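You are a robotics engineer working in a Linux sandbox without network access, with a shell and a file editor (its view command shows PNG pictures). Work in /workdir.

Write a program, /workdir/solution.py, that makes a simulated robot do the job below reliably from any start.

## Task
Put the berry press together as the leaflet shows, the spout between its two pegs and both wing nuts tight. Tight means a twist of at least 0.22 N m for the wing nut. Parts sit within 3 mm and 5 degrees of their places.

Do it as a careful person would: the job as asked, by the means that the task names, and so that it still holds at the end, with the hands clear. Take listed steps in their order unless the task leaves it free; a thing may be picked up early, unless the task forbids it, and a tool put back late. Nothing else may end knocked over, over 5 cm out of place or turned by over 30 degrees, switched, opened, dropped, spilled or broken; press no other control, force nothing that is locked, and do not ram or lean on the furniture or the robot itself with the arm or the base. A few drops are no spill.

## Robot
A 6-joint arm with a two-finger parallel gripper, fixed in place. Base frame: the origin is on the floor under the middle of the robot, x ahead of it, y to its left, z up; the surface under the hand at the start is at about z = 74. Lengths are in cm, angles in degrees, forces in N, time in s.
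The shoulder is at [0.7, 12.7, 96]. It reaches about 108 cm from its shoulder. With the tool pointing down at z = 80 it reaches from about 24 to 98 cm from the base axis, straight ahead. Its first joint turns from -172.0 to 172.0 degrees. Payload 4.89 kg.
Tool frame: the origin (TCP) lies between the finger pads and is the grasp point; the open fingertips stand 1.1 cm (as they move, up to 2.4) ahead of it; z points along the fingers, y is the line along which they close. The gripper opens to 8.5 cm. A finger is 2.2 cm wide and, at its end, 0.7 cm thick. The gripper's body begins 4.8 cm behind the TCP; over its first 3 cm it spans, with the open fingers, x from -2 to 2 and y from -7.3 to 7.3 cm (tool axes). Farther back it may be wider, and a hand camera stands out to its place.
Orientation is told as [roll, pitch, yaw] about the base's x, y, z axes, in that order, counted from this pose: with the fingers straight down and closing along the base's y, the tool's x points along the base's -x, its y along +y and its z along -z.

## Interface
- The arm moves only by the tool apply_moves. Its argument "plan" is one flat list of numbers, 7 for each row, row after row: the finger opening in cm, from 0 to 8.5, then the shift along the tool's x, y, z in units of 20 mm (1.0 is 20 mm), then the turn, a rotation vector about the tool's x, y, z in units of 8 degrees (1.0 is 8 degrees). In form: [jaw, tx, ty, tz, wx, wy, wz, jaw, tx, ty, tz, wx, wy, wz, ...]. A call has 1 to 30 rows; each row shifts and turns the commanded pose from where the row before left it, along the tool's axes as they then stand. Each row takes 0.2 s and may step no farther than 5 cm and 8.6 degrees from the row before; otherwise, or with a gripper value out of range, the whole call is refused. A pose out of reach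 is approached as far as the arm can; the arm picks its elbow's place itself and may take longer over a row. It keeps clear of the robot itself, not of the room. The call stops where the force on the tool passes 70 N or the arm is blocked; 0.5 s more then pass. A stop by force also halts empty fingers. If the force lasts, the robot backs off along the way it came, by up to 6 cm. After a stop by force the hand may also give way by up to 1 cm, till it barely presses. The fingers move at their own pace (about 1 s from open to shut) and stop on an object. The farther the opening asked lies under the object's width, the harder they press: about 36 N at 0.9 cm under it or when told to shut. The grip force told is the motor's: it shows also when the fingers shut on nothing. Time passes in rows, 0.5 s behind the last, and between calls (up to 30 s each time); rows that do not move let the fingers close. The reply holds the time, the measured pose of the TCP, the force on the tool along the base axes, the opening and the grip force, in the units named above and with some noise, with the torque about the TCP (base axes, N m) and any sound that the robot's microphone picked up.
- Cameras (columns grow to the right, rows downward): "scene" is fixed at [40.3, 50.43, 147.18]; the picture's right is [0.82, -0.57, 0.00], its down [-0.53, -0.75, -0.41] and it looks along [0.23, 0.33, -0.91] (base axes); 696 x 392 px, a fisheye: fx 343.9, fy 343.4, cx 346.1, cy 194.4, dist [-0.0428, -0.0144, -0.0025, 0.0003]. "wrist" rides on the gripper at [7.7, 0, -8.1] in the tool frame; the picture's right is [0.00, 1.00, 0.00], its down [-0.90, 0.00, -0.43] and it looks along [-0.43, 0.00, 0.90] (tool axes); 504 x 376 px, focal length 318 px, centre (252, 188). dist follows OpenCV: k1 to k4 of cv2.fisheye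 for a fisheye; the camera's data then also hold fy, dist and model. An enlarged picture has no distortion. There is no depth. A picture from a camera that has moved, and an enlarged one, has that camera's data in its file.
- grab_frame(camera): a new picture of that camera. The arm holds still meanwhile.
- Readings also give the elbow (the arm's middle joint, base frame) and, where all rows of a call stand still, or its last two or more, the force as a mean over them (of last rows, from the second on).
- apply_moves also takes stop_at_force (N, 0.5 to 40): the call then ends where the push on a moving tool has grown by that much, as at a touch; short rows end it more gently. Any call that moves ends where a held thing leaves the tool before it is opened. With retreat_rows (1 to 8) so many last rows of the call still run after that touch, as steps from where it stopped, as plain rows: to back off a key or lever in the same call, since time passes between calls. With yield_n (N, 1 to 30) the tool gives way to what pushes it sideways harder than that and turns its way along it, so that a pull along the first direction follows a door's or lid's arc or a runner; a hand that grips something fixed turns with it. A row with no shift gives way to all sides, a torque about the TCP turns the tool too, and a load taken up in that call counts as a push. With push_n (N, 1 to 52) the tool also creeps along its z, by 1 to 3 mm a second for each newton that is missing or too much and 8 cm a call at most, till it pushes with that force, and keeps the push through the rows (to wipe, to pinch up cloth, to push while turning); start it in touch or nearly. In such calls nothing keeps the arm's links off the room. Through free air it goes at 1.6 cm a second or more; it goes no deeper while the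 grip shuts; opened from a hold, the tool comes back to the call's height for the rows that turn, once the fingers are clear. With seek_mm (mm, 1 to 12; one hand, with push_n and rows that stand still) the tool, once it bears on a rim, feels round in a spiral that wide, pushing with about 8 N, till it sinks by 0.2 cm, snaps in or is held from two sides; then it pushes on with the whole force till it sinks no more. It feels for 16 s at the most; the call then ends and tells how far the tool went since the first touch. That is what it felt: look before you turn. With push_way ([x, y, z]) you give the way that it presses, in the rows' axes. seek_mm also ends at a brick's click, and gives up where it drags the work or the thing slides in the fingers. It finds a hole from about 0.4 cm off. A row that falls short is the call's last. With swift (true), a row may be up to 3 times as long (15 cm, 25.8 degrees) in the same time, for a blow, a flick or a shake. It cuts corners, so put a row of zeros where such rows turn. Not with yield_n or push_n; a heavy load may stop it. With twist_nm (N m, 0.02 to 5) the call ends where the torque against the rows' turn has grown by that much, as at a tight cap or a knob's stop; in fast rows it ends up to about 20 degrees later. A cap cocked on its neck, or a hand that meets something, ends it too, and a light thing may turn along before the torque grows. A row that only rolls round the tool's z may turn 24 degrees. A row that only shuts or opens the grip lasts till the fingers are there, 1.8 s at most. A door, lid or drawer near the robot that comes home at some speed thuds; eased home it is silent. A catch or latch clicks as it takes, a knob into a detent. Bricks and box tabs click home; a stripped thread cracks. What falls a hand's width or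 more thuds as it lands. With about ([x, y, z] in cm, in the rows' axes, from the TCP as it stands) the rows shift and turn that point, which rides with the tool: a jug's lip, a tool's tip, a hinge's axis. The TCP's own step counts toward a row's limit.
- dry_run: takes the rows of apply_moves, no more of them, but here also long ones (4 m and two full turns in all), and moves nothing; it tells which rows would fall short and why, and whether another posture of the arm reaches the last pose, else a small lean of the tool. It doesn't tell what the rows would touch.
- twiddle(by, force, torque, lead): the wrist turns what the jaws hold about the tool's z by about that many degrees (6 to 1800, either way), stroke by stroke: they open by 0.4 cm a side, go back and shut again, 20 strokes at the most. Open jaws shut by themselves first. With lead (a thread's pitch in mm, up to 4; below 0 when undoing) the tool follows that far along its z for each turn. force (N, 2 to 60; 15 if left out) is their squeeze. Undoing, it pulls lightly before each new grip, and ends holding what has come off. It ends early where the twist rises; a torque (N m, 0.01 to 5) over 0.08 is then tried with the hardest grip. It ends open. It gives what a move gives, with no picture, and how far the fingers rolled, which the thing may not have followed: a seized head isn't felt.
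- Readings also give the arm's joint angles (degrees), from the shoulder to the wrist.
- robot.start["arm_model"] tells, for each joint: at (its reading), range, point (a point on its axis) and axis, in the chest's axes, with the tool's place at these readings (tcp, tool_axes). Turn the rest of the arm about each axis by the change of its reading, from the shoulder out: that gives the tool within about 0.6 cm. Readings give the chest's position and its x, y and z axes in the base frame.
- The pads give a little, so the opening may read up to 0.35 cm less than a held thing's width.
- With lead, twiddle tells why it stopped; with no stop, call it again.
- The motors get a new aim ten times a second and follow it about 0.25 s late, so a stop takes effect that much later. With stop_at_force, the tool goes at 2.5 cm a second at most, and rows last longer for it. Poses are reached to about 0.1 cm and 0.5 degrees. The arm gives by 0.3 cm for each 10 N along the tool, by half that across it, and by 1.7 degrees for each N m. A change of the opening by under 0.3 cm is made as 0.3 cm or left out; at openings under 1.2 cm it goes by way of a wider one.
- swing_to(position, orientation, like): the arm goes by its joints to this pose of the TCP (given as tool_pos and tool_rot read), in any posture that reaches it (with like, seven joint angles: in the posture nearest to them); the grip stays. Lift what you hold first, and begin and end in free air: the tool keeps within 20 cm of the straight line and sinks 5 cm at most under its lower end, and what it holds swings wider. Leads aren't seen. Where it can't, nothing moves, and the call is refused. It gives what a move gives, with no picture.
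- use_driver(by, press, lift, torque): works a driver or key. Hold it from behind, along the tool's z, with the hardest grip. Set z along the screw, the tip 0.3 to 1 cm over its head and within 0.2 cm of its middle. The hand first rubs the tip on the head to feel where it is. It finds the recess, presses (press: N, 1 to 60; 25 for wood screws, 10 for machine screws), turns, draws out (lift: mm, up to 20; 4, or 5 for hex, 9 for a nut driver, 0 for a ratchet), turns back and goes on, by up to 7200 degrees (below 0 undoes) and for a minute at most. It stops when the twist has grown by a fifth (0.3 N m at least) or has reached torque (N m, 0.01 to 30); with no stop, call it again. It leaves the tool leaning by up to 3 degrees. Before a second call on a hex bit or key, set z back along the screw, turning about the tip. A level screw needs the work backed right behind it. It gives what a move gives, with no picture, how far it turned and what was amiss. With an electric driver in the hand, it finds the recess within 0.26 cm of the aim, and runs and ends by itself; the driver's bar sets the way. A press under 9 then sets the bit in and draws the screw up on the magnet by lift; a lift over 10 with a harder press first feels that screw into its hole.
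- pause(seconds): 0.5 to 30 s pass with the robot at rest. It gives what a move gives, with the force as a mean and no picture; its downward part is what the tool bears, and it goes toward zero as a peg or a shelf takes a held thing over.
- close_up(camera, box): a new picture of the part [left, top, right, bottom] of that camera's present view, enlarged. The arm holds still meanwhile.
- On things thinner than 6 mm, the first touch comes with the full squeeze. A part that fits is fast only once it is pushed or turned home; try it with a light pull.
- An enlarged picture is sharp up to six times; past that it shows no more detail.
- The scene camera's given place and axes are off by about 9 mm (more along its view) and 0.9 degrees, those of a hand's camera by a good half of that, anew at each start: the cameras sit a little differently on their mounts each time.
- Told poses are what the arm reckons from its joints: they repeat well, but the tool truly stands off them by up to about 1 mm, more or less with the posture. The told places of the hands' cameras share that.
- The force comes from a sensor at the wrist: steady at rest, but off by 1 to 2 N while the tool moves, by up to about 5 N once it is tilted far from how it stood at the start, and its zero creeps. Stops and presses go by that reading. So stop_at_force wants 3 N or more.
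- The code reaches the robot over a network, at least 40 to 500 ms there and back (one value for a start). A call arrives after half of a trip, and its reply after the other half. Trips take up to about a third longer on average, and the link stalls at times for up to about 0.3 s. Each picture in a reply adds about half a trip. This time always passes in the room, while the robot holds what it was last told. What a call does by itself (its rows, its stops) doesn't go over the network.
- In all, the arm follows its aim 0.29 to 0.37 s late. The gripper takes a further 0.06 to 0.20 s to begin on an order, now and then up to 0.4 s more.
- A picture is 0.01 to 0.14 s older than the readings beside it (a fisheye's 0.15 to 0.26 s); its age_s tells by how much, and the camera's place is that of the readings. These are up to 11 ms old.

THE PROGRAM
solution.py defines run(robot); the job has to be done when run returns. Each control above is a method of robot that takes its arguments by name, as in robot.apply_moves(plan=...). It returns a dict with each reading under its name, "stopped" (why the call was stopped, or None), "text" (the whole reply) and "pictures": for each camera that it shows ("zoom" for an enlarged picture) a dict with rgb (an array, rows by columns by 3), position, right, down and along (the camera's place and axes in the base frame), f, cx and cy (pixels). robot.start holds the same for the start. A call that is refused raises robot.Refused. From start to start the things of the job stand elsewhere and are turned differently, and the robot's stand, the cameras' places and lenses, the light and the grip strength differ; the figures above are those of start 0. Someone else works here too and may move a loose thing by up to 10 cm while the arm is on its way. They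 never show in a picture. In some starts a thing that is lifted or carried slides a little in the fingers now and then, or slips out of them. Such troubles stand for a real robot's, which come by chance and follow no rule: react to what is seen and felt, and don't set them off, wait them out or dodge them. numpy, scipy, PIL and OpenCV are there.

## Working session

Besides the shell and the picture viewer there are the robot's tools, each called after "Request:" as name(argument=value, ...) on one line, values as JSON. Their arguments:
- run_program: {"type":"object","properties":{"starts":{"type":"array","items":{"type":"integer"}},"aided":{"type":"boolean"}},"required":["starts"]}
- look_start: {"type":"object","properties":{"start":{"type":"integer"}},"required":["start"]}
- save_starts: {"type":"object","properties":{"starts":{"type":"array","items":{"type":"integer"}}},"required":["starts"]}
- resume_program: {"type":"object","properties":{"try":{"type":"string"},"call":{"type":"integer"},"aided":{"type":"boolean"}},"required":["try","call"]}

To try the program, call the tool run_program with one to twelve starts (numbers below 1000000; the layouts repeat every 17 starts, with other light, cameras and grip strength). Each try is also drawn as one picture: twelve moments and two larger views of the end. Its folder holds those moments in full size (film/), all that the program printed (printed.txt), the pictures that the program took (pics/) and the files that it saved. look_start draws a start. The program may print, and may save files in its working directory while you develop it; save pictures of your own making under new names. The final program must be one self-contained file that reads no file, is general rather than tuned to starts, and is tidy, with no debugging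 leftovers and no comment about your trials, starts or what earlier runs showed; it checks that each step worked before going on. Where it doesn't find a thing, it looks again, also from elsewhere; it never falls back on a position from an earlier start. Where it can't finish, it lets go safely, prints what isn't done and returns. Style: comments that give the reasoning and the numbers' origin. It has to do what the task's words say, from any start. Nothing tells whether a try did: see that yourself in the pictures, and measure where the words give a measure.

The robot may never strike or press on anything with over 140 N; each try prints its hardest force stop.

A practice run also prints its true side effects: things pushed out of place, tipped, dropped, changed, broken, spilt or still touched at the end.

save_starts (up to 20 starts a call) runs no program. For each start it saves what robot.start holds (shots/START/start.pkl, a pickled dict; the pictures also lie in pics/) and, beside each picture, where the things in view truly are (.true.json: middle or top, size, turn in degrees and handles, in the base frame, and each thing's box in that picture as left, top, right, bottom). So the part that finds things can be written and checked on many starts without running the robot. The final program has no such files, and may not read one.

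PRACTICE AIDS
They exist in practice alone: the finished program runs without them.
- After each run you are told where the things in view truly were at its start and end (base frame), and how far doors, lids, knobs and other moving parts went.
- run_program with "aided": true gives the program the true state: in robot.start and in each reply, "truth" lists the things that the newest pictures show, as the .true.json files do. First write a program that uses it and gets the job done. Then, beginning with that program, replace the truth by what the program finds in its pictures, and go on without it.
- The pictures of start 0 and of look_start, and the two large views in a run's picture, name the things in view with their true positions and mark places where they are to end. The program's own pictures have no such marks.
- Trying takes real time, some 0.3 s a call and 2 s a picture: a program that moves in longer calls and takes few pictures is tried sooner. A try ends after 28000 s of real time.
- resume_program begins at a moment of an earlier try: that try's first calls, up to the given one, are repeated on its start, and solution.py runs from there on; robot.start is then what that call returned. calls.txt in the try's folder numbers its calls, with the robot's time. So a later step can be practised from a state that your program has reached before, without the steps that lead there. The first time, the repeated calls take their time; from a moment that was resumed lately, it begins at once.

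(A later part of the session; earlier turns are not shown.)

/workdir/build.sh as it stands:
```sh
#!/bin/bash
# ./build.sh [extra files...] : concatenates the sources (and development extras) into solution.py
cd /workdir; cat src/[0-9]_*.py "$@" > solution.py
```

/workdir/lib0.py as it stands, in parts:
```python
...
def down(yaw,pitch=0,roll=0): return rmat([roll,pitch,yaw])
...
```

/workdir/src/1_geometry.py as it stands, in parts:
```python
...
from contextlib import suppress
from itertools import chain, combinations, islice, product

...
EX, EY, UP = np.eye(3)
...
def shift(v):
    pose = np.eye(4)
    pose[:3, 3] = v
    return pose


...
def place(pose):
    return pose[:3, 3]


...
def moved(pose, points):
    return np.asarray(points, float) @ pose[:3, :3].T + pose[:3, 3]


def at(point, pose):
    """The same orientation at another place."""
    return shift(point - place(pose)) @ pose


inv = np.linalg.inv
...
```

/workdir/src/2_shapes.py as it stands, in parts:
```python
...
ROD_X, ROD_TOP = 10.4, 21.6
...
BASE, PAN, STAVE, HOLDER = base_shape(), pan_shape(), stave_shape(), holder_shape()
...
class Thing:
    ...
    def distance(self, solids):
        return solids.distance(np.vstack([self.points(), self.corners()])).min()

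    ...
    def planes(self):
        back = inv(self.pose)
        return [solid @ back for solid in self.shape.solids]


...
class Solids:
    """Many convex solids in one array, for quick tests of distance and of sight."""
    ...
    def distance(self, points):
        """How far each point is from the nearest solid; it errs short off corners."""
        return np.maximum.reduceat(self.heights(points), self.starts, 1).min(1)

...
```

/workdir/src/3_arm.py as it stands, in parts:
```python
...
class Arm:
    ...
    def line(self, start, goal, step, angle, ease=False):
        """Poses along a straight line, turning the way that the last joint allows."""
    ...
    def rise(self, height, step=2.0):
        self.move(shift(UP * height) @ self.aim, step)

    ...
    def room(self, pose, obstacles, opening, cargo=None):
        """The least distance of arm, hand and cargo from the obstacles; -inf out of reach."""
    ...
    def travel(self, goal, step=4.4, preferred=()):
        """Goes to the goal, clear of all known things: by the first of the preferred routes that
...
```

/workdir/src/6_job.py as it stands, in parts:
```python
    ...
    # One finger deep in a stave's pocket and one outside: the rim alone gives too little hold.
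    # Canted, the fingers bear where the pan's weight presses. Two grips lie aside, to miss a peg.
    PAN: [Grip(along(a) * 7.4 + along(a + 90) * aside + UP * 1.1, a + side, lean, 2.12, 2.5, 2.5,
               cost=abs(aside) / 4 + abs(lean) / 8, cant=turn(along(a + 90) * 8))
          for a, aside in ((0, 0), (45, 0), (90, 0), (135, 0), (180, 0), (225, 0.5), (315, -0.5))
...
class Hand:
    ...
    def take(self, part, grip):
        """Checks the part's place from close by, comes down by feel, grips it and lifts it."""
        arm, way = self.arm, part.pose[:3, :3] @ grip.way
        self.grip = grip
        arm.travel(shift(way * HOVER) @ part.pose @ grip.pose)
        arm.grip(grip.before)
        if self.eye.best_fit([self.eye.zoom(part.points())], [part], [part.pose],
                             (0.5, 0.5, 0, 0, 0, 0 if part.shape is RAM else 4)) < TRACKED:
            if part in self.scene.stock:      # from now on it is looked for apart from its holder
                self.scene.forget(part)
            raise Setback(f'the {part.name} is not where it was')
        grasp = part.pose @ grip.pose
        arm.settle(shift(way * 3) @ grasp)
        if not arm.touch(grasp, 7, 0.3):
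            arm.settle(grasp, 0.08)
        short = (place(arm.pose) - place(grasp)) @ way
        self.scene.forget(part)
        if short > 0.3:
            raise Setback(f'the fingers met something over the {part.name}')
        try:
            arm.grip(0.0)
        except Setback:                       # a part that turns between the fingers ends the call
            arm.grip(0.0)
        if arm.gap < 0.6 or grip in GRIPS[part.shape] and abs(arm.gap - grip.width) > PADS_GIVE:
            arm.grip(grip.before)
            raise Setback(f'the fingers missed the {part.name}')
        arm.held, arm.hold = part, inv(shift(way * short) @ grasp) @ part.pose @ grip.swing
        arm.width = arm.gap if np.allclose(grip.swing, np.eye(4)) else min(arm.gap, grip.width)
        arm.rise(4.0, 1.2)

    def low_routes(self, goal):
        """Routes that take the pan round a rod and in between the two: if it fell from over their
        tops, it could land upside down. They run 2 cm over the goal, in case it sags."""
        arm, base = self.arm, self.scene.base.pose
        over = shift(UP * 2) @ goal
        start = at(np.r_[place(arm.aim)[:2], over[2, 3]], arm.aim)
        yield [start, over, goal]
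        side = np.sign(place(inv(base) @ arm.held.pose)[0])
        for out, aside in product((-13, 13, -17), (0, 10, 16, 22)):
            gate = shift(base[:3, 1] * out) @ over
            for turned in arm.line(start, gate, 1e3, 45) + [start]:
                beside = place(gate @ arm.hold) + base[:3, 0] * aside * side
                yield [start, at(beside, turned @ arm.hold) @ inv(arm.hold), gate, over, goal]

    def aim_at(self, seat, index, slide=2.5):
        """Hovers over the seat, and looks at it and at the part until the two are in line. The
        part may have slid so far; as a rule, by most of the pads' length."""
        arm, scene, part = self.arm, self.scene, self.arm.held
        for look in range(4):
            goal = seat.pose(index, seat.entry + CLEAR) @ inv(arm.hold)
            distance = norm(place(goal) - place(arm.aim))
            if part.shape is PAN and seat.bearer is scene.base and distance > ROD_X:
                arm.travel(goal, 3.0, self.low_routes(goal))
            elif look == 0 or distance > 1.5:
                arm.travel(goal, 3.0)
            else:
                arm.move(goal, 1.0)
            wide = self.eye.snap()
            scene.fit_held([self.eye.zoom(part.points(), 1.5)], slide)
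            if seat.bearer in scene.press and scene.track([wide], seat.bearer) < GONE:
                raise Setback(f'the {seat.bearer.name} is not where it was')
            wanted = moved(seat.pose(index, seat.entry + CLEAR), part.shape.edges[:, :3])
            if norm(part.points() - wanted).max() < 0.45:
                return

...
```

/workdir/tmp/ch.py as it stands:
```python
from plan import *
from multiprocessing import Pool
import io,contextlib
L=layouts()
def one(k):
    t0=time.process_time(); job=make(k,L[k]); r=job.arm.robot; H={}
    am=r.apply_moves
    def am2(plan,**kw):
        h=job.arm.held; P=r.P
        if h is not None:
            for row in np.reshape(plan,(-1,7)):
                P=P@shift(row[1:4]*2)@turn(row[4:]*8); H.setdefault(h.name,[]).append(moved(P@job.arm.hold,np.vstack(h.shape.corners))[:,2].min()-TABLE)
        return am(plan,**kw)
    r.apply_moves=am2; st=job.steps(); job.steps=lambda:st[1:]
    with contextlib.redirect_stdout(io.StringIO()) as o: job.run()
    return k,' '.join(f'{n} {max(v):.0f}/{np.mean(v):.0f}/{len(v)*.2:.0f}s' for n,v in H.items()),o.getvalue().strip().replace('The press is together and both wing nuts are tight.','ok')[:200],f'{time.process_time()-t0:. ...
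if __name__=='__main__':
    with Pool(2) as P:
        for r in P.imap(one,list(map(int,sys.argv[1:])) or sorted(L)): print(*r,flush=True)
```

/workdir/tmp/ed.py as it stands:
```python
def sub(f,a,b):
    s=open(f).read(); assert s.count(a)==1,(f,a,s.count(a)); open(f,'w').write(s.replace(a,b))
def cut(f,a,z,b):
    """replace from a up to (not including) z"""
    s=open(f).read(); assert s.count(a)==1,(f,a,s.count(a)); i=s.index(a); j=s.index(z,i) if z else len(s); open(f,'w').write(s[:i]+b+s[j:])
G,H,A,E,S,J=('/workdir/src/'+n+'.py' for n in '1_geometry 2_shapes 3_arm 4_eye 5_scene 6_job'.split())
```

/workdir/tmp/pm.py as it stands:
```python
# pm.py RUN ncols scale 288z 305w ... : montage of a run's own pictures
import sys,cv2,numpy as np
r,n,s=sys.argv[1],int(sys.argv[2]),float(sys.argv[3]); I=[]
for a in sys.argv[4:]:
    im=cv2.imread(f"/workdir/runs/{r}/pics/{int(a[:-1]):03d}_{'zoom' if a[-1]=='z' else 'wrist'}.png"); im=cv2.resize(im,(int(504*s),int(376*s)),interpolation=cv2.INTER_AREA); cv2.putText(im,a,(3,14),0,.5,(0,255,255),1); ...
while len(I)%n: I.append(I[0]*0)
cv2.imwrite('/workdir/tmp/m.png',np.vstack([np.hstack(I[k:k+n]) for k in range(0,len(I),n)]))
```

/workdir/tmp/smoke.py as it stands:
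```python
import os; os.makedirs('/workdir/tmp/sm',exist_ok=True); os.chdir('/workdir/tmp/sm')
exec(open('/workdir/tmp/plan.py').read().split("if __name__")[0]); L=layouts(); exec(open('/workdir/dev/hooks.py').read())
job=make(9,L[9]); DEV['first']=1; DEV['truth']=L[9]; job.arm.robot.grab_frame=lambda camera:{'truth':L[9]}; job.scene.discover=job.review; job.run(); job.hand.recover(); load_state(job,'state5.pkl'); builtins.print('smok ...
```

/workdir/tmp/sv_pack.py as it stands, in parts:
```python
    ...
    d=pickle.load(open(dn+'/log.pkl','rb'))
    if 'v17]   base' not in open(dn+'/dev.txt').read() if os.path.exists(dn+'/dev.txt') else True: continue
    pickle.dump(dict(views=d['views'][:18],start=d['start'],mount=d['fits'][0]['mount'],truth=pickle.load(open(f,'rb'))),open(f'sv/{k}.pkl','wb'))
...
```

```bash
cd /workdir/tmp && python3 - <<'E'
from ed import *
cut(J,"    def low_routes(self, goal):","    def aim_at(",'''    def low_routes(self, goal):
        """Routes that take the pan round a rod and in between the two: if it fell from over their
        tops, it could land upside down. They run 2 cm higher than the goal, in case it sags."""
        arm, base = self.arm, self.scene.base.pose
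        start = at(np.r_[place(arm.aim)[:2], goal[2, 3] + 2], arm.aim)
        yield [start, goal]
        side = base[:3, 0] * np.sign(place(inv(base) @ arm.held.pose)[0])
        for out, aside in product((-13, 13, -17), (0, 10, 16, 22)):     # its radius is 8.2 cm
            gate = shift(base[:3, 1] * out + UP * 2) @ goal
            corner = place(gate @ arm.hold) + side * aside
            for turned in arm.line(start, gate, 1e3, 45)[::-1] + [start]:
                yield [start, at(corner, turned @ arm.hold) @ inv(arm.hold), gate, goal]

''')
sub(J,'''    # Canted, the fingers bear where the pan's weight presses. Two grips lie aside, to miss a peg.
''','''    # Canted, the fingers bear where the pan's weight presses. The two grips next to the spout lie
    # aside, to miss a peg; they are the best, as the hand then need not pass between the rods.
''')
sub(J,"cost=abs(aside) / 4 + abs(lean) / 8,","cost=0.8 * (a <= 180) + abs(lean) / 8,")
E
OMP_NUM_THREADS=1 python3 ch2.py; cd ..; grep -B6 -A3 "met something over the pan" runs/*/dev.txt | cut -c1-200 | sed 's/runs\///; s/\/dev.txt//' | tail -40
```

```text
0 [(-49, (2.12, 40, 0), array([24., -2.]), 2)] pan 8/6/10s ok 1cpu
1 [(-49, (2.12, 40, 0), array([23., -2.]), -1)] pan 8/6/10s ok 1cpu
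2 [(-49, (2.12, 40, 0), array([24.,  3.]), -4)] pan 8/6/11s ok 1cpu
3 [(-131, (2.12, 14, 0), array([25., 14.]), 25)] pan 8/6/12s ok 1cpu
4 [(-49, (2.12, 40, 0), array([23., -5.]), -2)] pan 8/6/10s ok 1cpu
5 [(-131, (2.12, 14, 0), array([25., -1.]), 0)] pan 8/6/10s ok 1cpu
6 [(-49, (2.12, 40, 0), array([25., -4.]), 0)] pan 8/6/10s ok 1cpu
7 [(-131, (2.12, 14, 0), array([25.,  2.]), 4)] pan 8/6/11s ok 1cpu
8 [(-49, (2.12, 40, 0), array([23.,  3.]), -1)] pan 8/6/11s ok 1cpu
9 [(-48, (2.12, 40, -8), array([31.,  9.]), -94), (-49, (2.12, 40, 0), array([25.,  1.]), -34)] pan 8/5/17s ok 2cpu
10 [(-49, (2.12, 40, 0), array([28.,  3.]), 7)] pan 8/6/11s ok 1cpu
11 [(90, (2.12, 18, 0), array([25.,  4.]), -180)] pan 28/18/17s ok 1cpu
12 [(-49, (2.12, 40, 0), array([25., 16.]), -3)] pan 8/7/12s ok 1cpu
13 [(-49, (2.12, 40, 0), array([24.,  1.]), -4)] pan 8/6/10s ok 1cpu
14 [(-50, (2.12, 40, 8), array([25., 14.]), 2)] pan 8/7/12s ok 1cpu
15 [(-49, (2.12, 40, 0), array([24.,  5.]), 0)] pan 8/6/11s ok 1cpu
16 [(-49, (2.12, 40, 0), array([23., -4.]), -2)] pan 8/6/10s ok 1cpu
055_start11-[91 171s v24] locate pan
055_start11-[95 175s v26]   fit13 pan 0.83 by [-0.02  0.04  0.  ] [  0.    0.  148.3] err(-0.04,0.00,0.02 w0.3 t0.0/0)
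055_start11-[95 175s v26] take pan
055_start11-[99 185s v27]   fit14 pan 0.90 by [0.03 0.01 0.  ] [0.  0.  0.4] err(-0.02,0.02,0.02 w0.7 t0.0/0)
055_start11-[104 190s v27]    > stopped in row 9: FORCE [80.3, 12.56, 78.82] [0.1, 0.7, 0.2] -0.01 2.48
055_start11-[105 193s v27]    > stopped in row 3: FORCE [80.29, 12.55, 78.82] [-0.8, 0.5, 1.5] -0.03 2.48
055_start11:Setback: the fingers met something over the pan.
055_start11-[105 194s v27] recover
055_start11-[108 196s v27] AROUND [('pan', 82.3, 11.5, 75.4, 134.0, 0)]
055_start11-[108 196s v27] locate base
--
067_start7-[57 100s v17] locate pan
067_start7-[62 121s v19]   fit8 pan 0.88 by [ 0.11 -0.08  0.  ] [  0.    0.  -26.2] err(-0.20,0.01,0.02 w-0.2 t0.0/0)
067_start7-[62 121s v19] take pan
067_start7-[66 133s v20]   fit9 pan 0.79 by [ 0.17 -0.05  0.  ] [0. 0. 0.] err(-0.03,-0.04,0.02 w-0.1 t0.0/0)
067_start7-[69 136s v20]    > stopped in row 9: FORCE [78.92, 25.63, 78.74] [-0.4, -0.4, 1.1] 0.02 2.5
067_start7-[70 139s v20]    > stopped in row 3: FORCE [78.96, 25.67, 78.74] [-0.4, -0.5, 1.1] 0.01 2.5
067_start7:Setback: the fingers met something over the pan.
067_start7-[70 140s v20] recover
067_start7-[73 142s v20] AROUND [('pan', 77.7, 21.4, 75.4, -42.0, 0)]
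067_start7-[73 142s v20] locate base
```

```bash
cd /workdir/tmp && python3 - <<'E'
from ed import *
sub(G,"islice, product","islice, product, takewhile")
cut(J,"    def low_routes(self, goal):","    def aim_at(",'''    def convey(self, goal):
        """Takes the held part to the press, low for as much of the way as it can: the farther a
        part falls if it slips, the worse it lands. Only the pan can stay low all the way. The
        others rise 11 cm before the press, where the hand would still get at them."""
        arm, cargo = self.arm, self.arm.cargo()
        if arm.held.shape is PAN:
            return arm.travel(goal, 3.0, self.round_the_rods(goal))
        obstacles = arm.obstacles()
        press = Solids([solid for thing in self.scene.press for solid in thing.planes()])

        def free(pose):
            return (arm.room(pose, obstacles, arm.gap, cargo) > 2
                    and press.distance(moved(pose, cargo[:, :3])).min() > 11)

        level = arm.line(arm.aim, at(np.r_[place(goal)[:2], arm.aim[2, 3]], goal), 1.5, 6.0)
        if len(stretch := list(takewhile(free, level))) > 3:
            with suppress(NoWay):
                arm.travel(stretch[-1], 3.0, [stretch[-1:]])
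        arm.travel(goal, 3.0)

    def round_the_rods(self, goal):
        """Routes that take the pan round a rod and in between the two, not over their tops.
        They run 2 cm higher than the goal, in case it sags in the fingers."""
        arm, base = self.arm, self.scene.base.pose
        start = at(np.r_[place(arm.aim)[:2], goal[2, 3] + 2], arm.aim)
        yield [start, goal]
        side = base[:3, 0] * np.sign(place(inv(base) @ arm.held.pose)[0])
        for out, aside in product((-13, 13, -17), (0, 10, 16, 22)):     # its radius is 8.2 cm
            gate = shift(base[:3, 1] * out + UP * 2) @ goal
            corner = place(gate @ arm.hold) + side * aside
            for turned in arm.line(start, gate, 1e3, 45)[::-1] + [start]:
                yield [start, at(corner, turned @ arm.hold) @ inv(arm.hold), gate, goal]

''')
sub(J,'''            if part.shape is PAN and seat.bearer is scene.base and distance > ROD_X:
                arm.travel(goal, 3.0, self.low_routes(goal))
''','''            if seat.bearer in scene.press and distance > ROD_X:
                self.convey(goal)
''')
sub(J,"        arm.rise(4.0, 1.2)\n","        arm.rise(5.2, 1.2)                    # clear of all that lies flat on the table\n")
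E
grep -n -A8 "^def holder_shape" ../src/2_shapes.py; OMP_NUM_THREADS=1 python3 ch.py
```

```text
120:def holder_shape():
121-    shape = Shape()
122-    shape.box([0, 0, 0.4], [9.5, 6.0, 0.4])
123-    shape.solid(rectangle(8.8, 5.8), 0.8, 2.8)
124-    return shape
125-
126-
127-def hoop_shape():
128-    shape = Shape()
0 pan 8/6/10s stave 27/13/102s hoop 26/20/17s ram 20/12/18s beam 26/17/14s nut 26/17/29s ok 10cpu
1 pan 8/6/10s stave 27/13/100s hoop 26/18/12s ram 20/12/18s beam 26/18/14s nut 26/16/26s ok 10cpu
2 pan 8/6/11s stave 27/13/101s hoop 26/18/12s ram 20/13/22s beam 26/17/14s nut 26/16/28s ok 10cpu
3 pan 8/7/12s stave 27/13/103s hoop 26/19/15s ram 20/11/19s beam 26/20/15s nut 26/16/27s ok 10cpu
4 pan 8/6/10s stave 27/13/102s hoop 26/19/14s ram 23/12/18s beam 26/18/14s nut 26/17/26s ok 11cpu
5 pan 8/6/10s stave 27/13/103s hoop 26/17/14s ram 20/11/17s beam 26/18/14s nut 26/17/25s ok 10cpu
6 pan 8/6/10s stave 27/13/102s hoop 20/16/15s ram 20/13/22s beam 26/18/14s nut 26/16/25s ok 10cpu
7 pan 8/6/11s stave 27/12/102s hoop 26/19/15s ram 20/12/21s beam 26/18/14s nut 26/16/27s ok 10cpu
8 pan 8/6/11s stave 27/13/103s hoop 26/17/12s ram 20/12/19s beam 26/18/14s nut 26/17/27s ok 9cpu
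9 pan 8/5/17s stave 27/12/102s hoop 26/18/13s ram 26/14/19s beam 26/19/14s nut 26/17/25s ok 14cpu
10 pan 8/6/11s stave 27/12/99s hoop 26/18/13s ram 26/13/19s beam 26/19/13s nut 26/16/28s ok 11cpu
11 pan 29/19/17s stave 27/13/104s hoop 26/18/13s ram 20/12/18s beam 26/17/14s nut 26/16/27s ok 10cpu
12 pan 8/7/12s stave 27/13/102s hoop 26/18/12s ram 20/12/19s beam 26/18/14s nut 26/16/26s ok 10cpu
13 pan 8/6/10s stave 27/12/105s hoop 26/19/15s ram 20/12/19s beam 26/18/14s nut 26/15/27s ok 11cpu
14 pan 8/7/12s stave 27/12/103s hoop 26/18/13s ram 26/13/19s beam 26/17/14s nut 26/18/29s ok 10cpu
15 pan 8/6/11s stave 27/13/103s hoop 26/17/11s ram 20/12/18s beam 26/18/14s nut 26/16/26s ok 10cpu
16 pan 8/6/10s stave 27/12/102s hoop 26/17/12s ram 20/12/18s beam 26/18/14s nut 26/16/28s ok 11cpu
```

```bash
cd /workdir && ./build.sh dev/hooks.py && OMP_NUM_THREADS=1 python3 tmp/smoke.py; awk 'length>100' src/*.py; ./build.sh; mkdir -p bak/093 && cp src/*.py solution.py bak/093/; grep -c truth solution.py
```

```text
smoke ok 5448
0
```

Request:
run_program(starts=[179,311,312,313,314,315,316,317,318,319,320,321], aided=false)

```text
start 179: the program ran to its end; ended at 1481 s after 702 calls; force stops 0; side effects: none; picture: runs/093_start179/film.png
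truly, at the start (base frame, cm): juice pan middle [83.8, -57.9, 75.4], turned 176.0 degrees; press stave middle [57.9, 6.4, 80.3], turned 7.0 degrees; press stave middle [58.5, 1.4, 80.3], turned 7.0 degrees; press stave middle [59.2, -3.5, 80.3], turned 7.0 degrees; press stave middle [59.9, -8.5, 80.3], turned 7.0 degrees; press stave middle [64.6, 7.3, 80.3], turned 7.0 degrees; press stave middle [65.3, 2.3, 80.3], turned 7.0 degrees; press stave middle [65.9, -2.6, 80.3], turned 7.0 degrees; press stave middle [66.6, -7.6, 80.3], turned 7.0 degrees; basket hoop middle [95.7, -2.6, 75.1], turned -160.0 degrees; press ram middle [79.9, 18.0, 80.0], turned -123.0 degrees; press beam middle [54.1, -63.9, 75.1], turned -109.0 degrees; stave holder middle [62.2, -0.6, 75.4], turned -83.0 degrees
truly, at the end (base frame, cm): juice pan middle [72.7, -28.5, 78.0], turned -90.0 degrees; press stave middle [57.9, 6.4, 80.3], turned 7.0 degrees; press stave middle [58.5, 1.4, 80.3], turned 7.0 degrees; press stave middle [78.6, -32.4, 82.5], turned -135.0 degrees; press stave middle [74.5, -22.8, 82.5], turned -180.0 degrees; press stave middle [64.6, 7.3, 80.3], turned 7.0 degrees; press stave middle [78.5, -24.5, 82.5], turned -45.0 degrees; press stave middle [80.2, -28.4, 82.5], turned -90.0 degrees; press stave middle [74.6, -34.2, 82.5], turned -180.0 degrees; basket hoop middle [95.7, -2.6, 75.1], turned -160.0 degrees; press ram middle [79.9, 18.0, 80.0], turned -123.0 degrees; press beam middle [54.1, -63.9, 75.1], turned -109.0 degrees; berry press base middle [74.5, -28.5, 84.8], turned -90.0 degrees; leaflet middle [109.9, -39.9, 87.3], turned -91.0 degrees; stave holder middle [62.2, -0.6, 75.4], turned -83.0 degrees
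Setback: the pan is not where it was.
Setback: the stave is not in its place.
Setback: the stave is not in its place.
Setback: the stave is not in its place.
Setback: the stave is not in its place.
Setback: the stave is not in its place.
Setback: the stave is not in its place.
Setback: the stave is not in its place.
Setback: the stave is not in its place.
Not done: stand the staves in, put the hoop on, put the ram in, put the beam on, run the wing nuts on, tighten the wing nuts, see that every part is in its place.

start 311: the program ran to its end; ended at 1648 s after 986 calls; force stops 0; side effects: none; picture: runs/093_start311/film.png
truly, at the start (base frame, cm): juice pan middle [67.7, 19.8, 75.4], turned -45.0 degrees; press stave middle [22.0, 54.9, 80.3], turned 48.0 degrees; press stave middle [25.7, 51.5, 80.3], turned 48.0 degrees; press stave middle [29.5, 48.2, 80.3], turned 48.0 degrees; press stave middle [33.2, 44.9, 80.3], turned 48.0 degrees; press stave middle [26.5, 60.0, 80.3], turned 48.0 degrees; press stave middle [30.3, 56.6, 80.3], turned 48.0 degrees; press stave middle [34.0, 53.3, 80.3], turned 48.0 degrees; press stave middle [37.7, 50.0, 80.3], turned 48.0 degrees; basket hoop middle [35.2, 75.6, 75.1], turned 131.0 degrees; press ram middle [15.6, 64.6, 80.0], turned -15.0 degrees; press beam middle [78.6, 14.0, 75.1], turned 45.0 degrees; wing nut middle [76.6, 1.6, 75.2], turned -32.0 degrees; wing nut middle [88.9, 30.6, 75.2], turned 81.0 degrees; berry press base middle [51.6, 39.6, 84.8], turned -45.0 degrees; stave holder middle [29.9, 52.4, 75.4], turned -42.0 degrees
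truly, at the end (base frame, cm): juice pan middle [50.2, 38.3, 78.0], turned -45.0 degrees; press stave middle [47.5, 35.5, 82.5], turned 134.0 degrees; press stave middle [45.8, 39.7, 82.5], turned 89.0 degrees; press stave middle [57.2, 39.5, 82.5], turned -91.0 degrees; press stave middle [47.5, 43.7, 82.5], turned -136.0 degrees; press stave middle [51.4, 33.9, 82.5], turned -1.0 degrees; press stave middle [51.5, 45.3, 82.5], turned 179.0 degrees; press stave middle [55.5, 43.6, 82.5], turned -46.0 degrees; press stave middle [55.6, 35.6, 82.5], turned 44.0 degrees; basket hoop middle [51.5, 39.6, 87.1], turned 134.0 degrees; press ram middle [51.6, 39.7, 84.8], turned -60.0 degrees; press beam middle [51.6, 39.5, 91.9], turned -45.0 degrees; wing nut middle [44.3, 47.0, 94.2], turned 131.0 degrees; wing nut middle [59.0, 32.2, 94.2], turned -90.0 degrees; berry press base middle [51.6, 39.6, 84.8], turned -45.0 degrees; leaflet middle [71.4, 65.5, 87.3], turned -56.0 degrees
Setback: the pan slipped out of the fingers.
Setback: the pan slipped out of the fingers.
The press is together and both wing nuts are tight.

start 312: the program ran to its end; ended at 2192 s after 1270 calls; force stops 0; side effects: none; picture: runs/093_start312/film.png
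truly, at the start (base frame, cm): juice pan middle [75.9, 7.8, 75.4], turned -45.0 degrees; press stave middle [27.1, 43.7, 80.3], turned 34.0 degrees; press stave middle [29.9, 39.5, 80.3], turned 34.0 degrees; press stave middle [32.7, 35.4, 80.3], turned 34.0 degrees; press stave middle [35.5, 31.3, 80.3], turned 34.0 degrees; press stave middle [32.7, 47.5, 80.3], turned 34.0 degrees; press stave middle [35.5, 43.4, 80.3], turned 34.0 degrees; press stave middle [38.3, 39.2, 80.3], turned 34.0 degrees; press stave middle [41.1, 35.1, 80.3], turned 34.0 degrees; basket hoop middle [63.8, 55.0, 75.1], turned 134.0 degrees; press ram middle [46.6, 66.6, 80.0], turned -179.0 degrees; press beam middle [90.8, 4.0, 75.1], turned 46.0 degrees; wing nut middle [78.9, -8.6, 75.2], turned -122.0 degrees; wing nut middle [99.8, -1.0, 75.2], turned -133.0 degrees
truly, at the end (base frame, cm): juice pan middle [61.0, 27.7, 78.0], turned -45.0 degrees; press stave middle [58.3, 25.0, 82.5], turned 136.0 degrees; press stave middle [56.6, 28.9, 82.5], turned 91.0 degrees; press stave middle [68.0, 29.0, 82.5], turned 91.0 degrees; press stave middle [58.2, 33.0, 82.5], turned -134.0 degrees; press stave middle [62.3, 23.3, 82.5], turned 1.0 degrees; press stave middle [62.3, 34.7, 82.5], turned 0.0 degrees; press stave middle [66.3, 33.0, 82.5], turned -44.0 degrees; press stave middle [66.3, 25.0, 82.5], turned -134.0 degrees; basket hoop middle [62.3, 29.0, 87.2], turned 91.0 degrees; press ram middle [62.2, 29.0, 84.8], turned 137.0 degrees; press beam middle [62.2, 29.0, 91.9], turned -45.0 degrees; wing nut middle [54.9, 36.4, 94.2], turned 47.0 degrees; wing nut middle [69.6, 21.6, 94.2], turned 172.0 degrees; berry press base middle [62.2, 29.0, 84.8], turned -45.0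 degrees; leaflet middle [94.6, 41.3, 87.3], turned -29.0 degrees
Setback: the stave slipped out of the fingers.
Setback: the stave slipped out of the fingers.
The press is together and both wing nuts are tight.

start 313: the program ran to its end; ended at 1887 s after 1026 calls; force stops 0; side effects: none; picture: runs/093_start313/film.png
truly, at the start (base frame, cm): juice pan middle [72.6, 18.5, 75.4], turned -41.0 degrees; press stave middle [20.6, 48.7, 80.3], turned 47.0 degrees; press stave middle [24.2, 45.3, 80.3], turned 47.0 degrees; press stave middle [27.9, 41.8, 80.3], turned 47.0 degrees; press stave middle [31.5, 38.4, 80.3], turned 47.0 degrees; press stave middle [25.3, 53.7, 80.3], turned 47.0 degrees; press stave middle [28.9, 50.2, 80.3], turned 47.0 degrees; press stave middle [32.6, 46.8, 80.3], turned 47.0 degrees; press stave middle [36.2, 43.3, 80.3], turned 47.0 degrees; basket hoop middle [46.7, 61.0, 75.1], turned 97.0 degrees; press ram middle [36.8, 78.5, 80.0], turned 151.0 degrees; press beam middle [82.3, 10.2, 75.1], turned 46.0 degrees; wing nut middle [73.5, -7.8, 75.2], turned -164.0 degrees; wing nut middle [98.9, 13.0, 75.2], turned 37.0 degrees; berry press base middle [55.1, 36.1, 84.8], turned -45.0 degrees
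truly, at the end (base frame, cm): juice pan middle [53.8, 34.8, 78.0], turned -45.0 degrees; press stave middle [51.1, 32.1, 82.5], turned 134.0 degrees; press stave middle [49.4, 36.2, 82.5], turned 90.0 degrees; press stave middle [60.8, 36.1, 82.5], turned -92.0 degrees; press stave middle [51.1, 40.1, 82.5], turned -136.0 degrees; press stave middle [55.0, 30.4, 82.5], turned -1.0 degrees; press stave middle [55.2, 41.8, 82.5], turned 179.0 degrees; press stave middle [59.1, 40.1, 82.5], turned -46.0 degrees; press stave middle [59.1, 32.0, 82.5], turned -136.0 degrees; basket hoop middle [55.1, 36.1, 87.2], turned 44.0 degrees; press ram middle [55.2, 36.2, 84.8], turned 106.0 degrees; press beam middle [55.2, 36.0, 91.9], turned -45.0 degrees; wing nut middle [47.8, 43.4, 94.2], turned 115.0 degrees; wing nut middle [62.5, 28.7, 94.2], turned -92.0 degrees; berry press base middle [55.1, 36.1, 84.8], turned -45.0 degrees; leaflet middle [85.0, 51.8, 87.3], turned -43.0 degrees
Setback: the fingers missed the pan.
Setback: the pan slipped out of the fingers.
The press is together and both wing nuts are tight.

start 314: the program ran to its end; ended at 1831 s after 860 calls; force stops 0; side effects: none; picture: runs/093_start314/film.png
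truly, at the start (base frame, cm): juice pan middle [82.8, 24.1, 75.4], turned -46.0 degrees; press stave middle [36.9, 56.9, 80.3], turned 36.0 degrees; press stave middle [39.8, 52.9, 80.3], turned 36.0 degrees; press stave middle [42.7, 48.8, 80.3], turned 36.0 degrees; press stave middle [45.6, 44.8, 80.3], turned 36.0 degrees; press stave middle [42.4, 60.9, 80.3], turned 36.0 degrees; press stave middle [45.3, 56.9, 80.3], turned 36.0 degrees; press stave middle [48.2, 52.8, 80.3], turned 36.0 degrees; press stave middle [51.1, 48.8, 80.3], turned 36.0 degrees; basket hoop middle [58.0, 67.7, 75.1], turned -101.0 degrees; press ram middle [27.7, 69.9, 80.0], turned -103.0 degrees; press beam middle [94.6, 14.8, 75.1], turned 42.0 degrees; wing nut middle [75.8, -10.8, 75.2], turned 96.0 degrees; wing nut middle [103.0, 13.6, 75.2], turned -78.0 degrees
truly, at the end (base frame, cm): juice pan middle [64.5, 38.3, 78.0], turned -45.0 degrees; press stave middle [61.8, 35.6, 82.5], turned 135.0 degrees; press stave middle [60.1, 39.5, 82.5], turned 90.0 degrees; press stave middle [71.5, 39.6, 82.5], turned -90.0 degrees; press stave middle [61.8, 43.6, 82.5], turned -135.0 degrees; press stave middle [65.9, 33.9, 82.5], turned 0.0 degrees; press stave middle [65.7, 45.3, 82.5], turned -180.0 degrees; press stave middle [69.8, 43.5, 82.5], turned -44.0 degrees; press stave middle [69.8, 35.7, 82.5], turned 45.0 degrees; basket hoop middle [65.7, 39.6, 87.2], turned 180.0 degrees; press ram middle [65.6, 39.5, 84.8], turned -148.0 degrees; press beam middle [65.8, 39.6, 91.9], turned -45.0 degrees; wing nut middle [58.4, 47.0, 94.1], turned 158.0 degrees; wing nut middle [73.1, 32.2, 94.3], turned -35.0 degrees; berry press base middle [65.8, 39.6, 84.8], turned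 -45.0 degrees
The press is together and both wing nuts are tight.

start 315: the program ran to its end; ended at 1549 s after 914 calls; force stops 0; side effects: none; picture: runs/093_start315/film.png
truly, at the start (base frame, cm): juice pan middle [83.8, -57.8, 75.4], turned 176.0 degrees; press stave middle [57.9, 6.4, 80.3], turned 8.0 degrees; press stave middle [58.5, 1.5, 80.3], turned 8.0 degrees; press stave middle [59.2, -3.5, 80.3], turned 8.0 degrees; press stave middle [59.9, -8.4, 80.3], turned 8.0 degrees; press stave middle [64.6, 7.3, 80.3], turned 8.0 degrees; press stave middle [65.3, 2.4, 80.3], turned 8.0 degrees; press stave middle [65.9, -2.6, 80.3], turned 8.0 degrees; press stave middle [66.6, -7.6, 80.3], turned 8.0 degrees; basket hoop middle [95.7, -2.6, 75.1], turned -160.0 degrees; press ram middle [79.9, 18.1, 80.0], turned -123.0 degrees; press beam middle [54.1, -63.9, 75.1], turned -109.0 degrees; wing nut middle [64.2, -64.8, 75.2], turned -141.0 degrees; wing nut middle [74.4, -76.3, 75.2], turned 177.0 degrees; stave holder middle [62.2, -0.6, 75.4], turned -82.0 degrees; berry press base middle [74.5, -28.5, 84.8], turned -90.0 degrees
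truly, at the end (base frame, cm): juice pan middle [72.6, -28.5, 78.0], turned -90.0 degrees; press stave middle [68.7, -28.5, 82.5], turned 91.0 degrees; press stave middle [70.4, -24.5, 82.5], turned 46.0 degrees; press stave middle [78.5, -32.6, 82.5], turned -133.0 degrees; press stave middle [74.4, -22.8, 82.5], turned -180.0 degrees; press stave middle [70.4, -32.5, 82.5], turned -44.0 degrees; press stave middle [78.5, -24.5, 82.5], turned -44.0 degrees; press stave middle [80.1, -28.5, 82.5], turned -88.0 degrees; press stave middle [74.4, -34.2, 82.5], turned -179.0 degrees; basket hoop middle [74.5, -28.4, 87.1], turned 91.0 degrees; press ram middle [74.4, -28.5, 84.8], turned 147.0 degrees; press beam middle [74.5, -28.5, 91.9], turned 90.0 degrees; wing nut middle [74.5, -38.9, 94.2], turned 23.0 degrees; wing nut middle [74.5, -18.1, 94.2], turned 105.0 degrees; berry press base middle [74.5, -28.5, 84.8], turned -90.0 degrees
The press is together and both wing nuts are tight.

start 316: the program ran to its end; ended at 1897 s after 1244 calls; force stops 0; side effects: none; picture: runs/093_start316/film.png
truly, at the start (base frame, cm): juice pan middle [86.7, 6.7, 75.4], turned -38.0 degrees; press stave middle [31.9, 39.0, 80.3], turned 40.0 degrees; press stave middle [35.1, 35.1, 80.3], turned 40.0 degrees; press stave middle [38.3, 31.3, 80.3], turned 40.0 degrees; press stave middle [41.5, 27.5, 80.3], turned 40.0 degrees; press stave middle [37.1, 43.3, 80.3], turned 40.0 degrees; press stave middle [40.3, 39.5, 80.3], turned 40.0 degrees; press stave middle [43.5, 35.7, 80.3], turned 40.0 degrees; press stave middle [46.7, 31.8, 80.3], turned 40.0 degrees; basket hoop middle [54.0, 49.6, 75.1], turned 53.0 degrees; press ram middle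 [26.7, 51.5, 80.0], turned -100.0 degrees; press beam middle [58.9, -1.0, 75.1], turned -56.0 degrees; stave holder middle [39.3, 35.4, 75.4], turned -50.0 degrees; berry press base middle [65.8, 25.5, 84.8], turned -45.0 degrees
truly, at the end (base frame, cm): juice pan middle [64.5, 24.2, 78.0], turned -45.0 degrees; press stave middle [61.7, 21.5, 82.5], turned 135.0 degrees; press stave middle [60.1, 25.5, 82.5], turned 91.0 degrees; press stave middle [71.4, 25.4, 82.5], turned -89.0 degrees; press stave middle [61.7, 29.5, 82.5], turned -135.0 degrees; press stave middle [65.7, 19.8, 82.5], turned 0.0 degrees; press stave middle [65.7, 31.1, 82.5], turned 1.0 degrees; press stave middle [69.7, 29.5, 82.5], turned -44.0 degrees; press stave middle [69.8, 21.4, 82.5], turned -135.0 degrees; basket hoop middle [65.7, 25.4, 87.2], turned -90.0 degrees; press ram middle [65.8, 25.4, 84.8], turned -145.0 degrees; press beam middle [65.8, 25.4, 91.9], turned -45.0 degrees; wing nut middle [73.1, 18.1, 94.2], turned -78.0 degrees; wing nut middle [58.4, 32.8, 94.2], turned -71.0 degrees; berry press base middle [65.8, 25.5, 84.8], turned -45.0 degrees
Setback: the stave slipped out of the fingers.
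Setback: the hoop slipped out of the fingers.
Setback: the beam slipped out of the fingers.
Setback: the beam slipped out of the fingers.
Setback: the wing nut slipped out of the fingers.
Setback: the arm stopped short (stopped in row 1: the held thing left the tool; the commanded pose is now the measured one).
The press is together and both wing nuts are tight.

start 317: the program ran to its end; ended at 1452 s after 824 calls; force stops 0; side effects: none; picture: runs/093_start317/film.png
truly, at the start (base frame, cm): juice pan middle [87.4, 19.3, 75.4], turned 135.0 degrees; press stave middle [37.6, 55.6, 80.3], turned 29.0 degrees; press stave middle [40.0, 51.2, 80.3], turned 29.0 degrees; press stave middle [42.4, 46.8, 80.3], turned 29.0 degrees; press stave middle [44.8, 42.4, 80.3], turned 29.0 degrees; press stave middle [43.6, 58.9, 80.3], turned 29.0 degrees; press stave middle [46.0, 54.5, 80.3], turned 29.0 degrees; press stave middle [48.4, 50.1, 80.3], turned 29.0 degrees; press stave middle [50.8, 45.7, 80.3], turned 29.0 degrees; basket hoop middle [62.6, 63.2, 75.1], turned 65.0 degrees; press ram middle [48.1, 74.9, 80.0], turned -149.0 degrees; press beam middle [93.2, 5.9, 75.1], turned 47.0 degrees; wing nut middle [83.8, -14.1, 75.2], turned -61.0 degrees; wing nut middle [94.8, -5.6, 75.2], turned -44.0 degrees; stave holder middle [44.2, 50.6, 75.4], turned -61.0 degrees
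truly, at the end (base frame, cm): juice pan middle [64.5, 31.2, 78.0], turned -45.0 degrees; press stave middle [61.7, 28.4, 82.5], turned 134.0 degrees; press stave middle [60.1, 32.4, 82.5], turned 90.0 degrees; press stave middle [71.5, 32.4, 82.5], turned -90.0 degrees; press stave middle [65.8, 26.8, 82.5], turned 0.0 degrees; press stave middle [65.7, 38.2, 82.5], turned 179.0 degrees; press stave middle [69.8, 36.5, 82.5], turned -46.0 degrees; press stave middle [69.8, 28.4, 82.5], turned -136.0 degrees; basket hoop middle [65.8, 32.5, 87.1], turned -1.0 degrees; press ram middle [65.7, 32.5, 84.8], turned 167.0 degrees; press beam middle [65.7, 32.5, 91.9], turned -45.0 degrees; wing nut middle [73.1, 25.2, 94.2], turned 141.0 degrees; wing nut middle [58.4, 39.9, 94.2], turned 74.0 degrees; berry press base middle [65.8, 32.5, 84.8], turned -45.0 degrees; leaflet middle [92.5, 48.5, 87.3], turned -41.0 degrees
The press is together and both wing nuts are tight.

start 318: the program ran to its end; ended at 4819 s after 2728 calls; force stops 0; side effects: none; picture: runs/093_start318/film.png
truly, at the start (base frame, cm): juice pan middle [79.0, -38.5, 75.4], turned -93.0 degrees; press stave middle [57.8, 23.0, 80.3], turned -30.0 degrees; press stave middle [55.3, 18.7, 80.3], turned -30.0 degrees; press stave middle [52.8, 14.3, 80.3], turned -30.0 degrees; press stave middle [50.4, 10.0, 80.3], turned -30.0 degrees; press stave middle [63.7, 19.7, 80.3], turned -30.0 degrees; press stave middle [61.2, 15.3, 80.3], turned -30.0 degrees; press stave middle [58.8, 11.0, 80.3], turned -30.0 degrees; press stave middle [56.3, 6.6, 80.3], turned -30.0 degrees; basket hoop middle [81.4, 14.3, 75.1], turned 21.0 degrees; press ram middle [81.7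, 33.3, 80.0], turned -5.0 degrees; press beam middle [67.7, -51.4, 75.1], turned -2.0 degrees; wing nut middle [43.9, -54.4, 75.2], turned -75.0 degrees; wing nut middle [68.6, -62.4, 75.2], turned -77.0 degrees; stave holder middle [57.0, 14.8, 75.4], turned -120.0 degrees; berry press base middle [64.5, -13.5, 84.8], turned -90.0 degrees
truly, at the end (base frame, cm): juice pan middle [62.6, -13.6, 78.0], turned -90.0 degrees; press stave middle [58.8, -13.5, 82.5], turned 90.0 degrees; press stave middle [60.5, -9.5, 82.5], turned -135.0 degrees; press stave middle [68.4, -17.6, 82.5], turned -136.0 degrees; press stave middle [64.4, -7.8, 82.5], turned -180.0 degrees; press stave middle [60.4, -17.7, 82.5], turned 135.0 degrees; press stave middle [68.5, -9.6, 82.5], turned 135.0 degrees; press stave middle [70.1, -13.6, 82.5], turned -90.0 degrees; press stave middle [64.5, -19.3, 82.5], turned 180.0 degrees; basket hoop middle [64.4, -13.5, 87.1], turned -45.0 degrees; press ram middle [64.5, -13.5, 84.8], turned -95.0 degrees; press beam middle [64.4, -13.6, 91.9], turned 90.0 degrees; wing nut middle [64.5, -3.1, 94.2], turned 40.0 degrees; wing nut middle [64.5, -23.9, 94.2], turned 83.0 degrees; berry press base middle [64.5, -13.5, 84.8], turned -90.0 degrees
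Setback: the hoop does not settle on the staves.
Setback: the hoop does not settle on the staves.
Setback: the hoop does not settle on the staves.
Setback: the hoop does not settle on the staves.
Setback: the hoop does not settle on the staves.
The press is together and both wing nuts are tight.

start 319: the program ran to its end; ended at 1480 s after 854 calls; force stops 0; side effects: none; picture: runs/093_start319/film.png
truly, at the start (base frame, cm): juice pan middle [85.3, 11.8, 75.4], turned -49.0 degrees; press stave middle [33.3, 36.1, 80.3], turned 80.0 degrees; press stave middle [38.2, 35.3, 80.3], turned 80.0 degrees; press stave middle [43.1, 34.4, 80.3], turned 80.0 degrees; press stave middle [48.0, 33.6, 80.3], turned 80.0 degrees; press stave middle [34.4, 42.8, 80.3], turned 80.0 degrees; press stave middle [39.3, 42.0, 80.3], turned 80.0 degrees; press stave middle [44.3, 41.1, 80.3], turned 80.0 degrees; press stave middle [49.2, 40.3, 80.3], turned 80.0 degrees; basket hoop middle [65.6, 60.3, 75.1], turned 116.0 degrees; press ram middle [30.3, 62.3, 80.0], turned -32.0 degrees; press beam middle [99.9, 6.4, 75.1], turned 39.0 degrees; wing nut middle [93.8, -16.3, 75.2], turned 150.0 degrees; wing nut middle [108.1, 3.9, 75.2], turned -77.0 degrees; berry press base middle [69.3, 29.0, 84.8], turned -45.0 degrees
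truly, at the end (base frame, cm): juice pan middle [68.0, 27.7, 78.0], turned -45.0 degrees; press stave middle [65.3, 24.9, 82.5], turned 134.0 degrees; press stave middle [63.6, 29.0, 82.5], turned -91.0 degrees; press stave middle [75.0, 29.0, 82.5], turned 89.0 degrees; press stave middle [65.3, 33.0, 82.5], turned -136.0 degrees; press stave middle [69.3, 23.3, 82.5], turned 179.0 degrees; press stave middle [69.3, 34.7, 82.5], turned 179.0 degrees; press stave middle [73.4, 33.0, 82.5], turned -46.0 degrees; press stave middle [73.3, 24.9, 82.5], turned -136.0 degrees; basket hoop middle [69.3, 29.0, 87.1], turned 44.0 degrees; press ram middle [69.3, 28.9, 84.8], turned -76.0 degrees; press beam middle [69.3, 29.1, 91.9], turned -45.0 degrees; wing nut middle [62.0, 36.4, 94.2], turned -67.0 degrees; wing nut middle [76.7, 21.6, 94.2], turned 154.0 degrees; berry press base middle [69.3, 29.0, 84.8], turned -45.0 degrees
The press is together and both wing nuts are tight.

start 320: the program ran to its end; ended at 1843 s after 952 calls; force stops 0; side effects: none; picture: runs/093_start320/film.png
truly, at the start (base frame, cm): juice pan middle [95.8, 27.5, 75.4], turned -43.0 degrees; press stave middle [36.8, 51.5, 80.3], turned 60.0 degrees; press stave middle [41.2, 49.0, 80.3], turned 60.0 degrees; press stave middle [45.5, 46.5, 80.3], turned 60.0 degrees; press stave middle [49.8, 44.1, 80.3], turned 60.0 degrees; press stave middle [40.2, 57.4, 80.3], turned 60.0 degrees; press stave middle [44.5, 54.9, 80.3], turned 60.0 degrees; press stave middle [48.9, 52.4, 80.3], turned 60.0 degrees; press stave middle [53.2, 49.9, 80.3], turned 60.0 degrees; basket hoop middle [61.6, 62.8, 75.1], turned 153.0 degrees; press ram middle [45.7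, 76.7, 80.0], turned -116.0 degrees; press beam middle [98.1, 11.1, 75.1], turned 47.0 degrees; wing nut middle [81.4, -12.2, 75.2], turned 131.0 degrees; wing nut middle [108.5, 5.1, 75.2], turned -55.0 degrees; berry press base middle [69.3, 36.1, 84.8], turned -45.0 degrees
truly, at the end (base frame, cm): juice pan middle [68.1, 34.8, 78.0], turned -45.0 degrees; press stave middle [65.3, 32.1, 82.5], turned 135.0 degrees; press stave middle [63.7, 36.0, 82.5], turned 90.0 degrees; press stave middle [75.0, 36.0, 82.5], turned -90.0 degrees; press stave middle [65.3, 40.1, 82.5], turned -136.0 degrees; press stave middle [69.4, 30.4, 82.5], turned 0.0 degrees; press stave middle [69.4, 41.8, 82.5], turned 179.0 degrees; press stave middle [73.3, 40.1, 82.5], turned -46.0 degrees; press stave middle [73.3, 32.0, 82.5], turned 45.0 degrees; basket hoop middle [69.2, 36.1, 87.1], turned 90.0 degrees; press ram middle [69.4, 36.0, 84.8], turned -161.0 degrees; press beam middle [69.2, 36.1, 91.9], turned 135.0 degrees; wing nut middle [61.9, 43.4, 94.1], turned -164.0 degrees; wing nut middle [76.6, 28.7, 94.2], turned -7.0 degrees; berry press base middle [69.3, 36.1, 84.8], turned -45.0 degrees
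Setback: the beam slipped out of the fingers.
The press is together and both wing nuts are tight.

start 321: the program ran to its end; ended at 1464 s after 920 calls; force stops 0; side effects: none; picture: runs/093_start321/film.png
truly, at the start (base frame, cm): juice pan middle [70.5, 18.1, 75.4], turned -45.0 degrees; press stave middle [15.4, 41.3, 80.3], turned 55.0 degrees; press stave middle [19.6, 38.4, 80.3], turned 55.0 degrees; press stave middle [23.7, 35.6, 80.3], turned 55.0 degrees; press stave middle [27.8, 32.7, 80.3], turned 55.0 degrees; press stave middle [19.3, 46.8, 80.3], turned 55.0 degrees; press stave middle [23.4, 44.0, 80.3], turned 55.0 degrees; press stave middle [27.5, 41.1, 80.3], turned 55.0 degrees; press stave middle [31.6, 38.3, 80.3], turned 55.0 degrees; basket hoop middle [48.7, 60.5, 75.1], turned -45.0 degrees; press ram middle [27.9, 69.4, 80.0], turned -76.0 degrees; press beam middle [75.8, 6.2, 75.1], turned 45.0 degrees; wing nut middle [78.7, -0.9, 75.2], turned 54.0 degrees; wing nut middle [87.0, 3.8, 75.2], turned -154.0 degrees; berry press base middle [51.6, 32.5, 84.8], turned -45.0 degrees
truly, at the end (base frame, cm): juice pan middle [50.4, 31.2, 78.0], turned -45.0 degrees; press stave middle [47.7, 28.5, 82.5], turned 136.0 degrees; press stave middle [46.0, 32.5, 82.5], turned 91.0 degrees; press stave middle [57.3, 32.5, 82.5], turned -89.0 degrees; press stave middle [47.6, 36.6, 82.5], turned -135.0 degrees; press stave middle [51.7, 26.8, 82.5], turned 1.0 degrees; press stave middle [51.7, 38.2, 82.5], turned -179.0 degrees; press stave middle [55.7, 36.5, 82.5], turned -45.0 degrees; press stave middle [55.7, 28.5, 82.5], turned -135.0 degrees; basket hoop middle [51.5, 32.5, 87.1], turned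 -45.0 degrees; press ram middle [51.5, 32.4, 84.8], turned -121.0 degrees; press beam middle [51.6, 32.5, 91.9], turned -45.0 degrees; wing nut middle [59.0, 25.2, 94.2], turned -124.0 degrees; wing nut middle [44.2, 39.9, 94.2], turned 165.0 degrees; berry press base middle [51.6, 32.5, 84.8], turned -45.0 degrees; leaflet middle [84.3, 44.6, 87.3], turned -42.0 degrees
The press is together and both wing nuts are tight.
```

```bash
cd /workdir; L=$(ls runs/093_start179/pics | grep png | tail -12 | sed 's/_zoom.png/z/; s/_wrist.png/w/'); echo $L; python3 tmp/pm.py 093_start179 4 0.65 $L
```

```text
732z 735z 738z 741z 745z 748z 751z 754z 755z 758z 761z 764z
```

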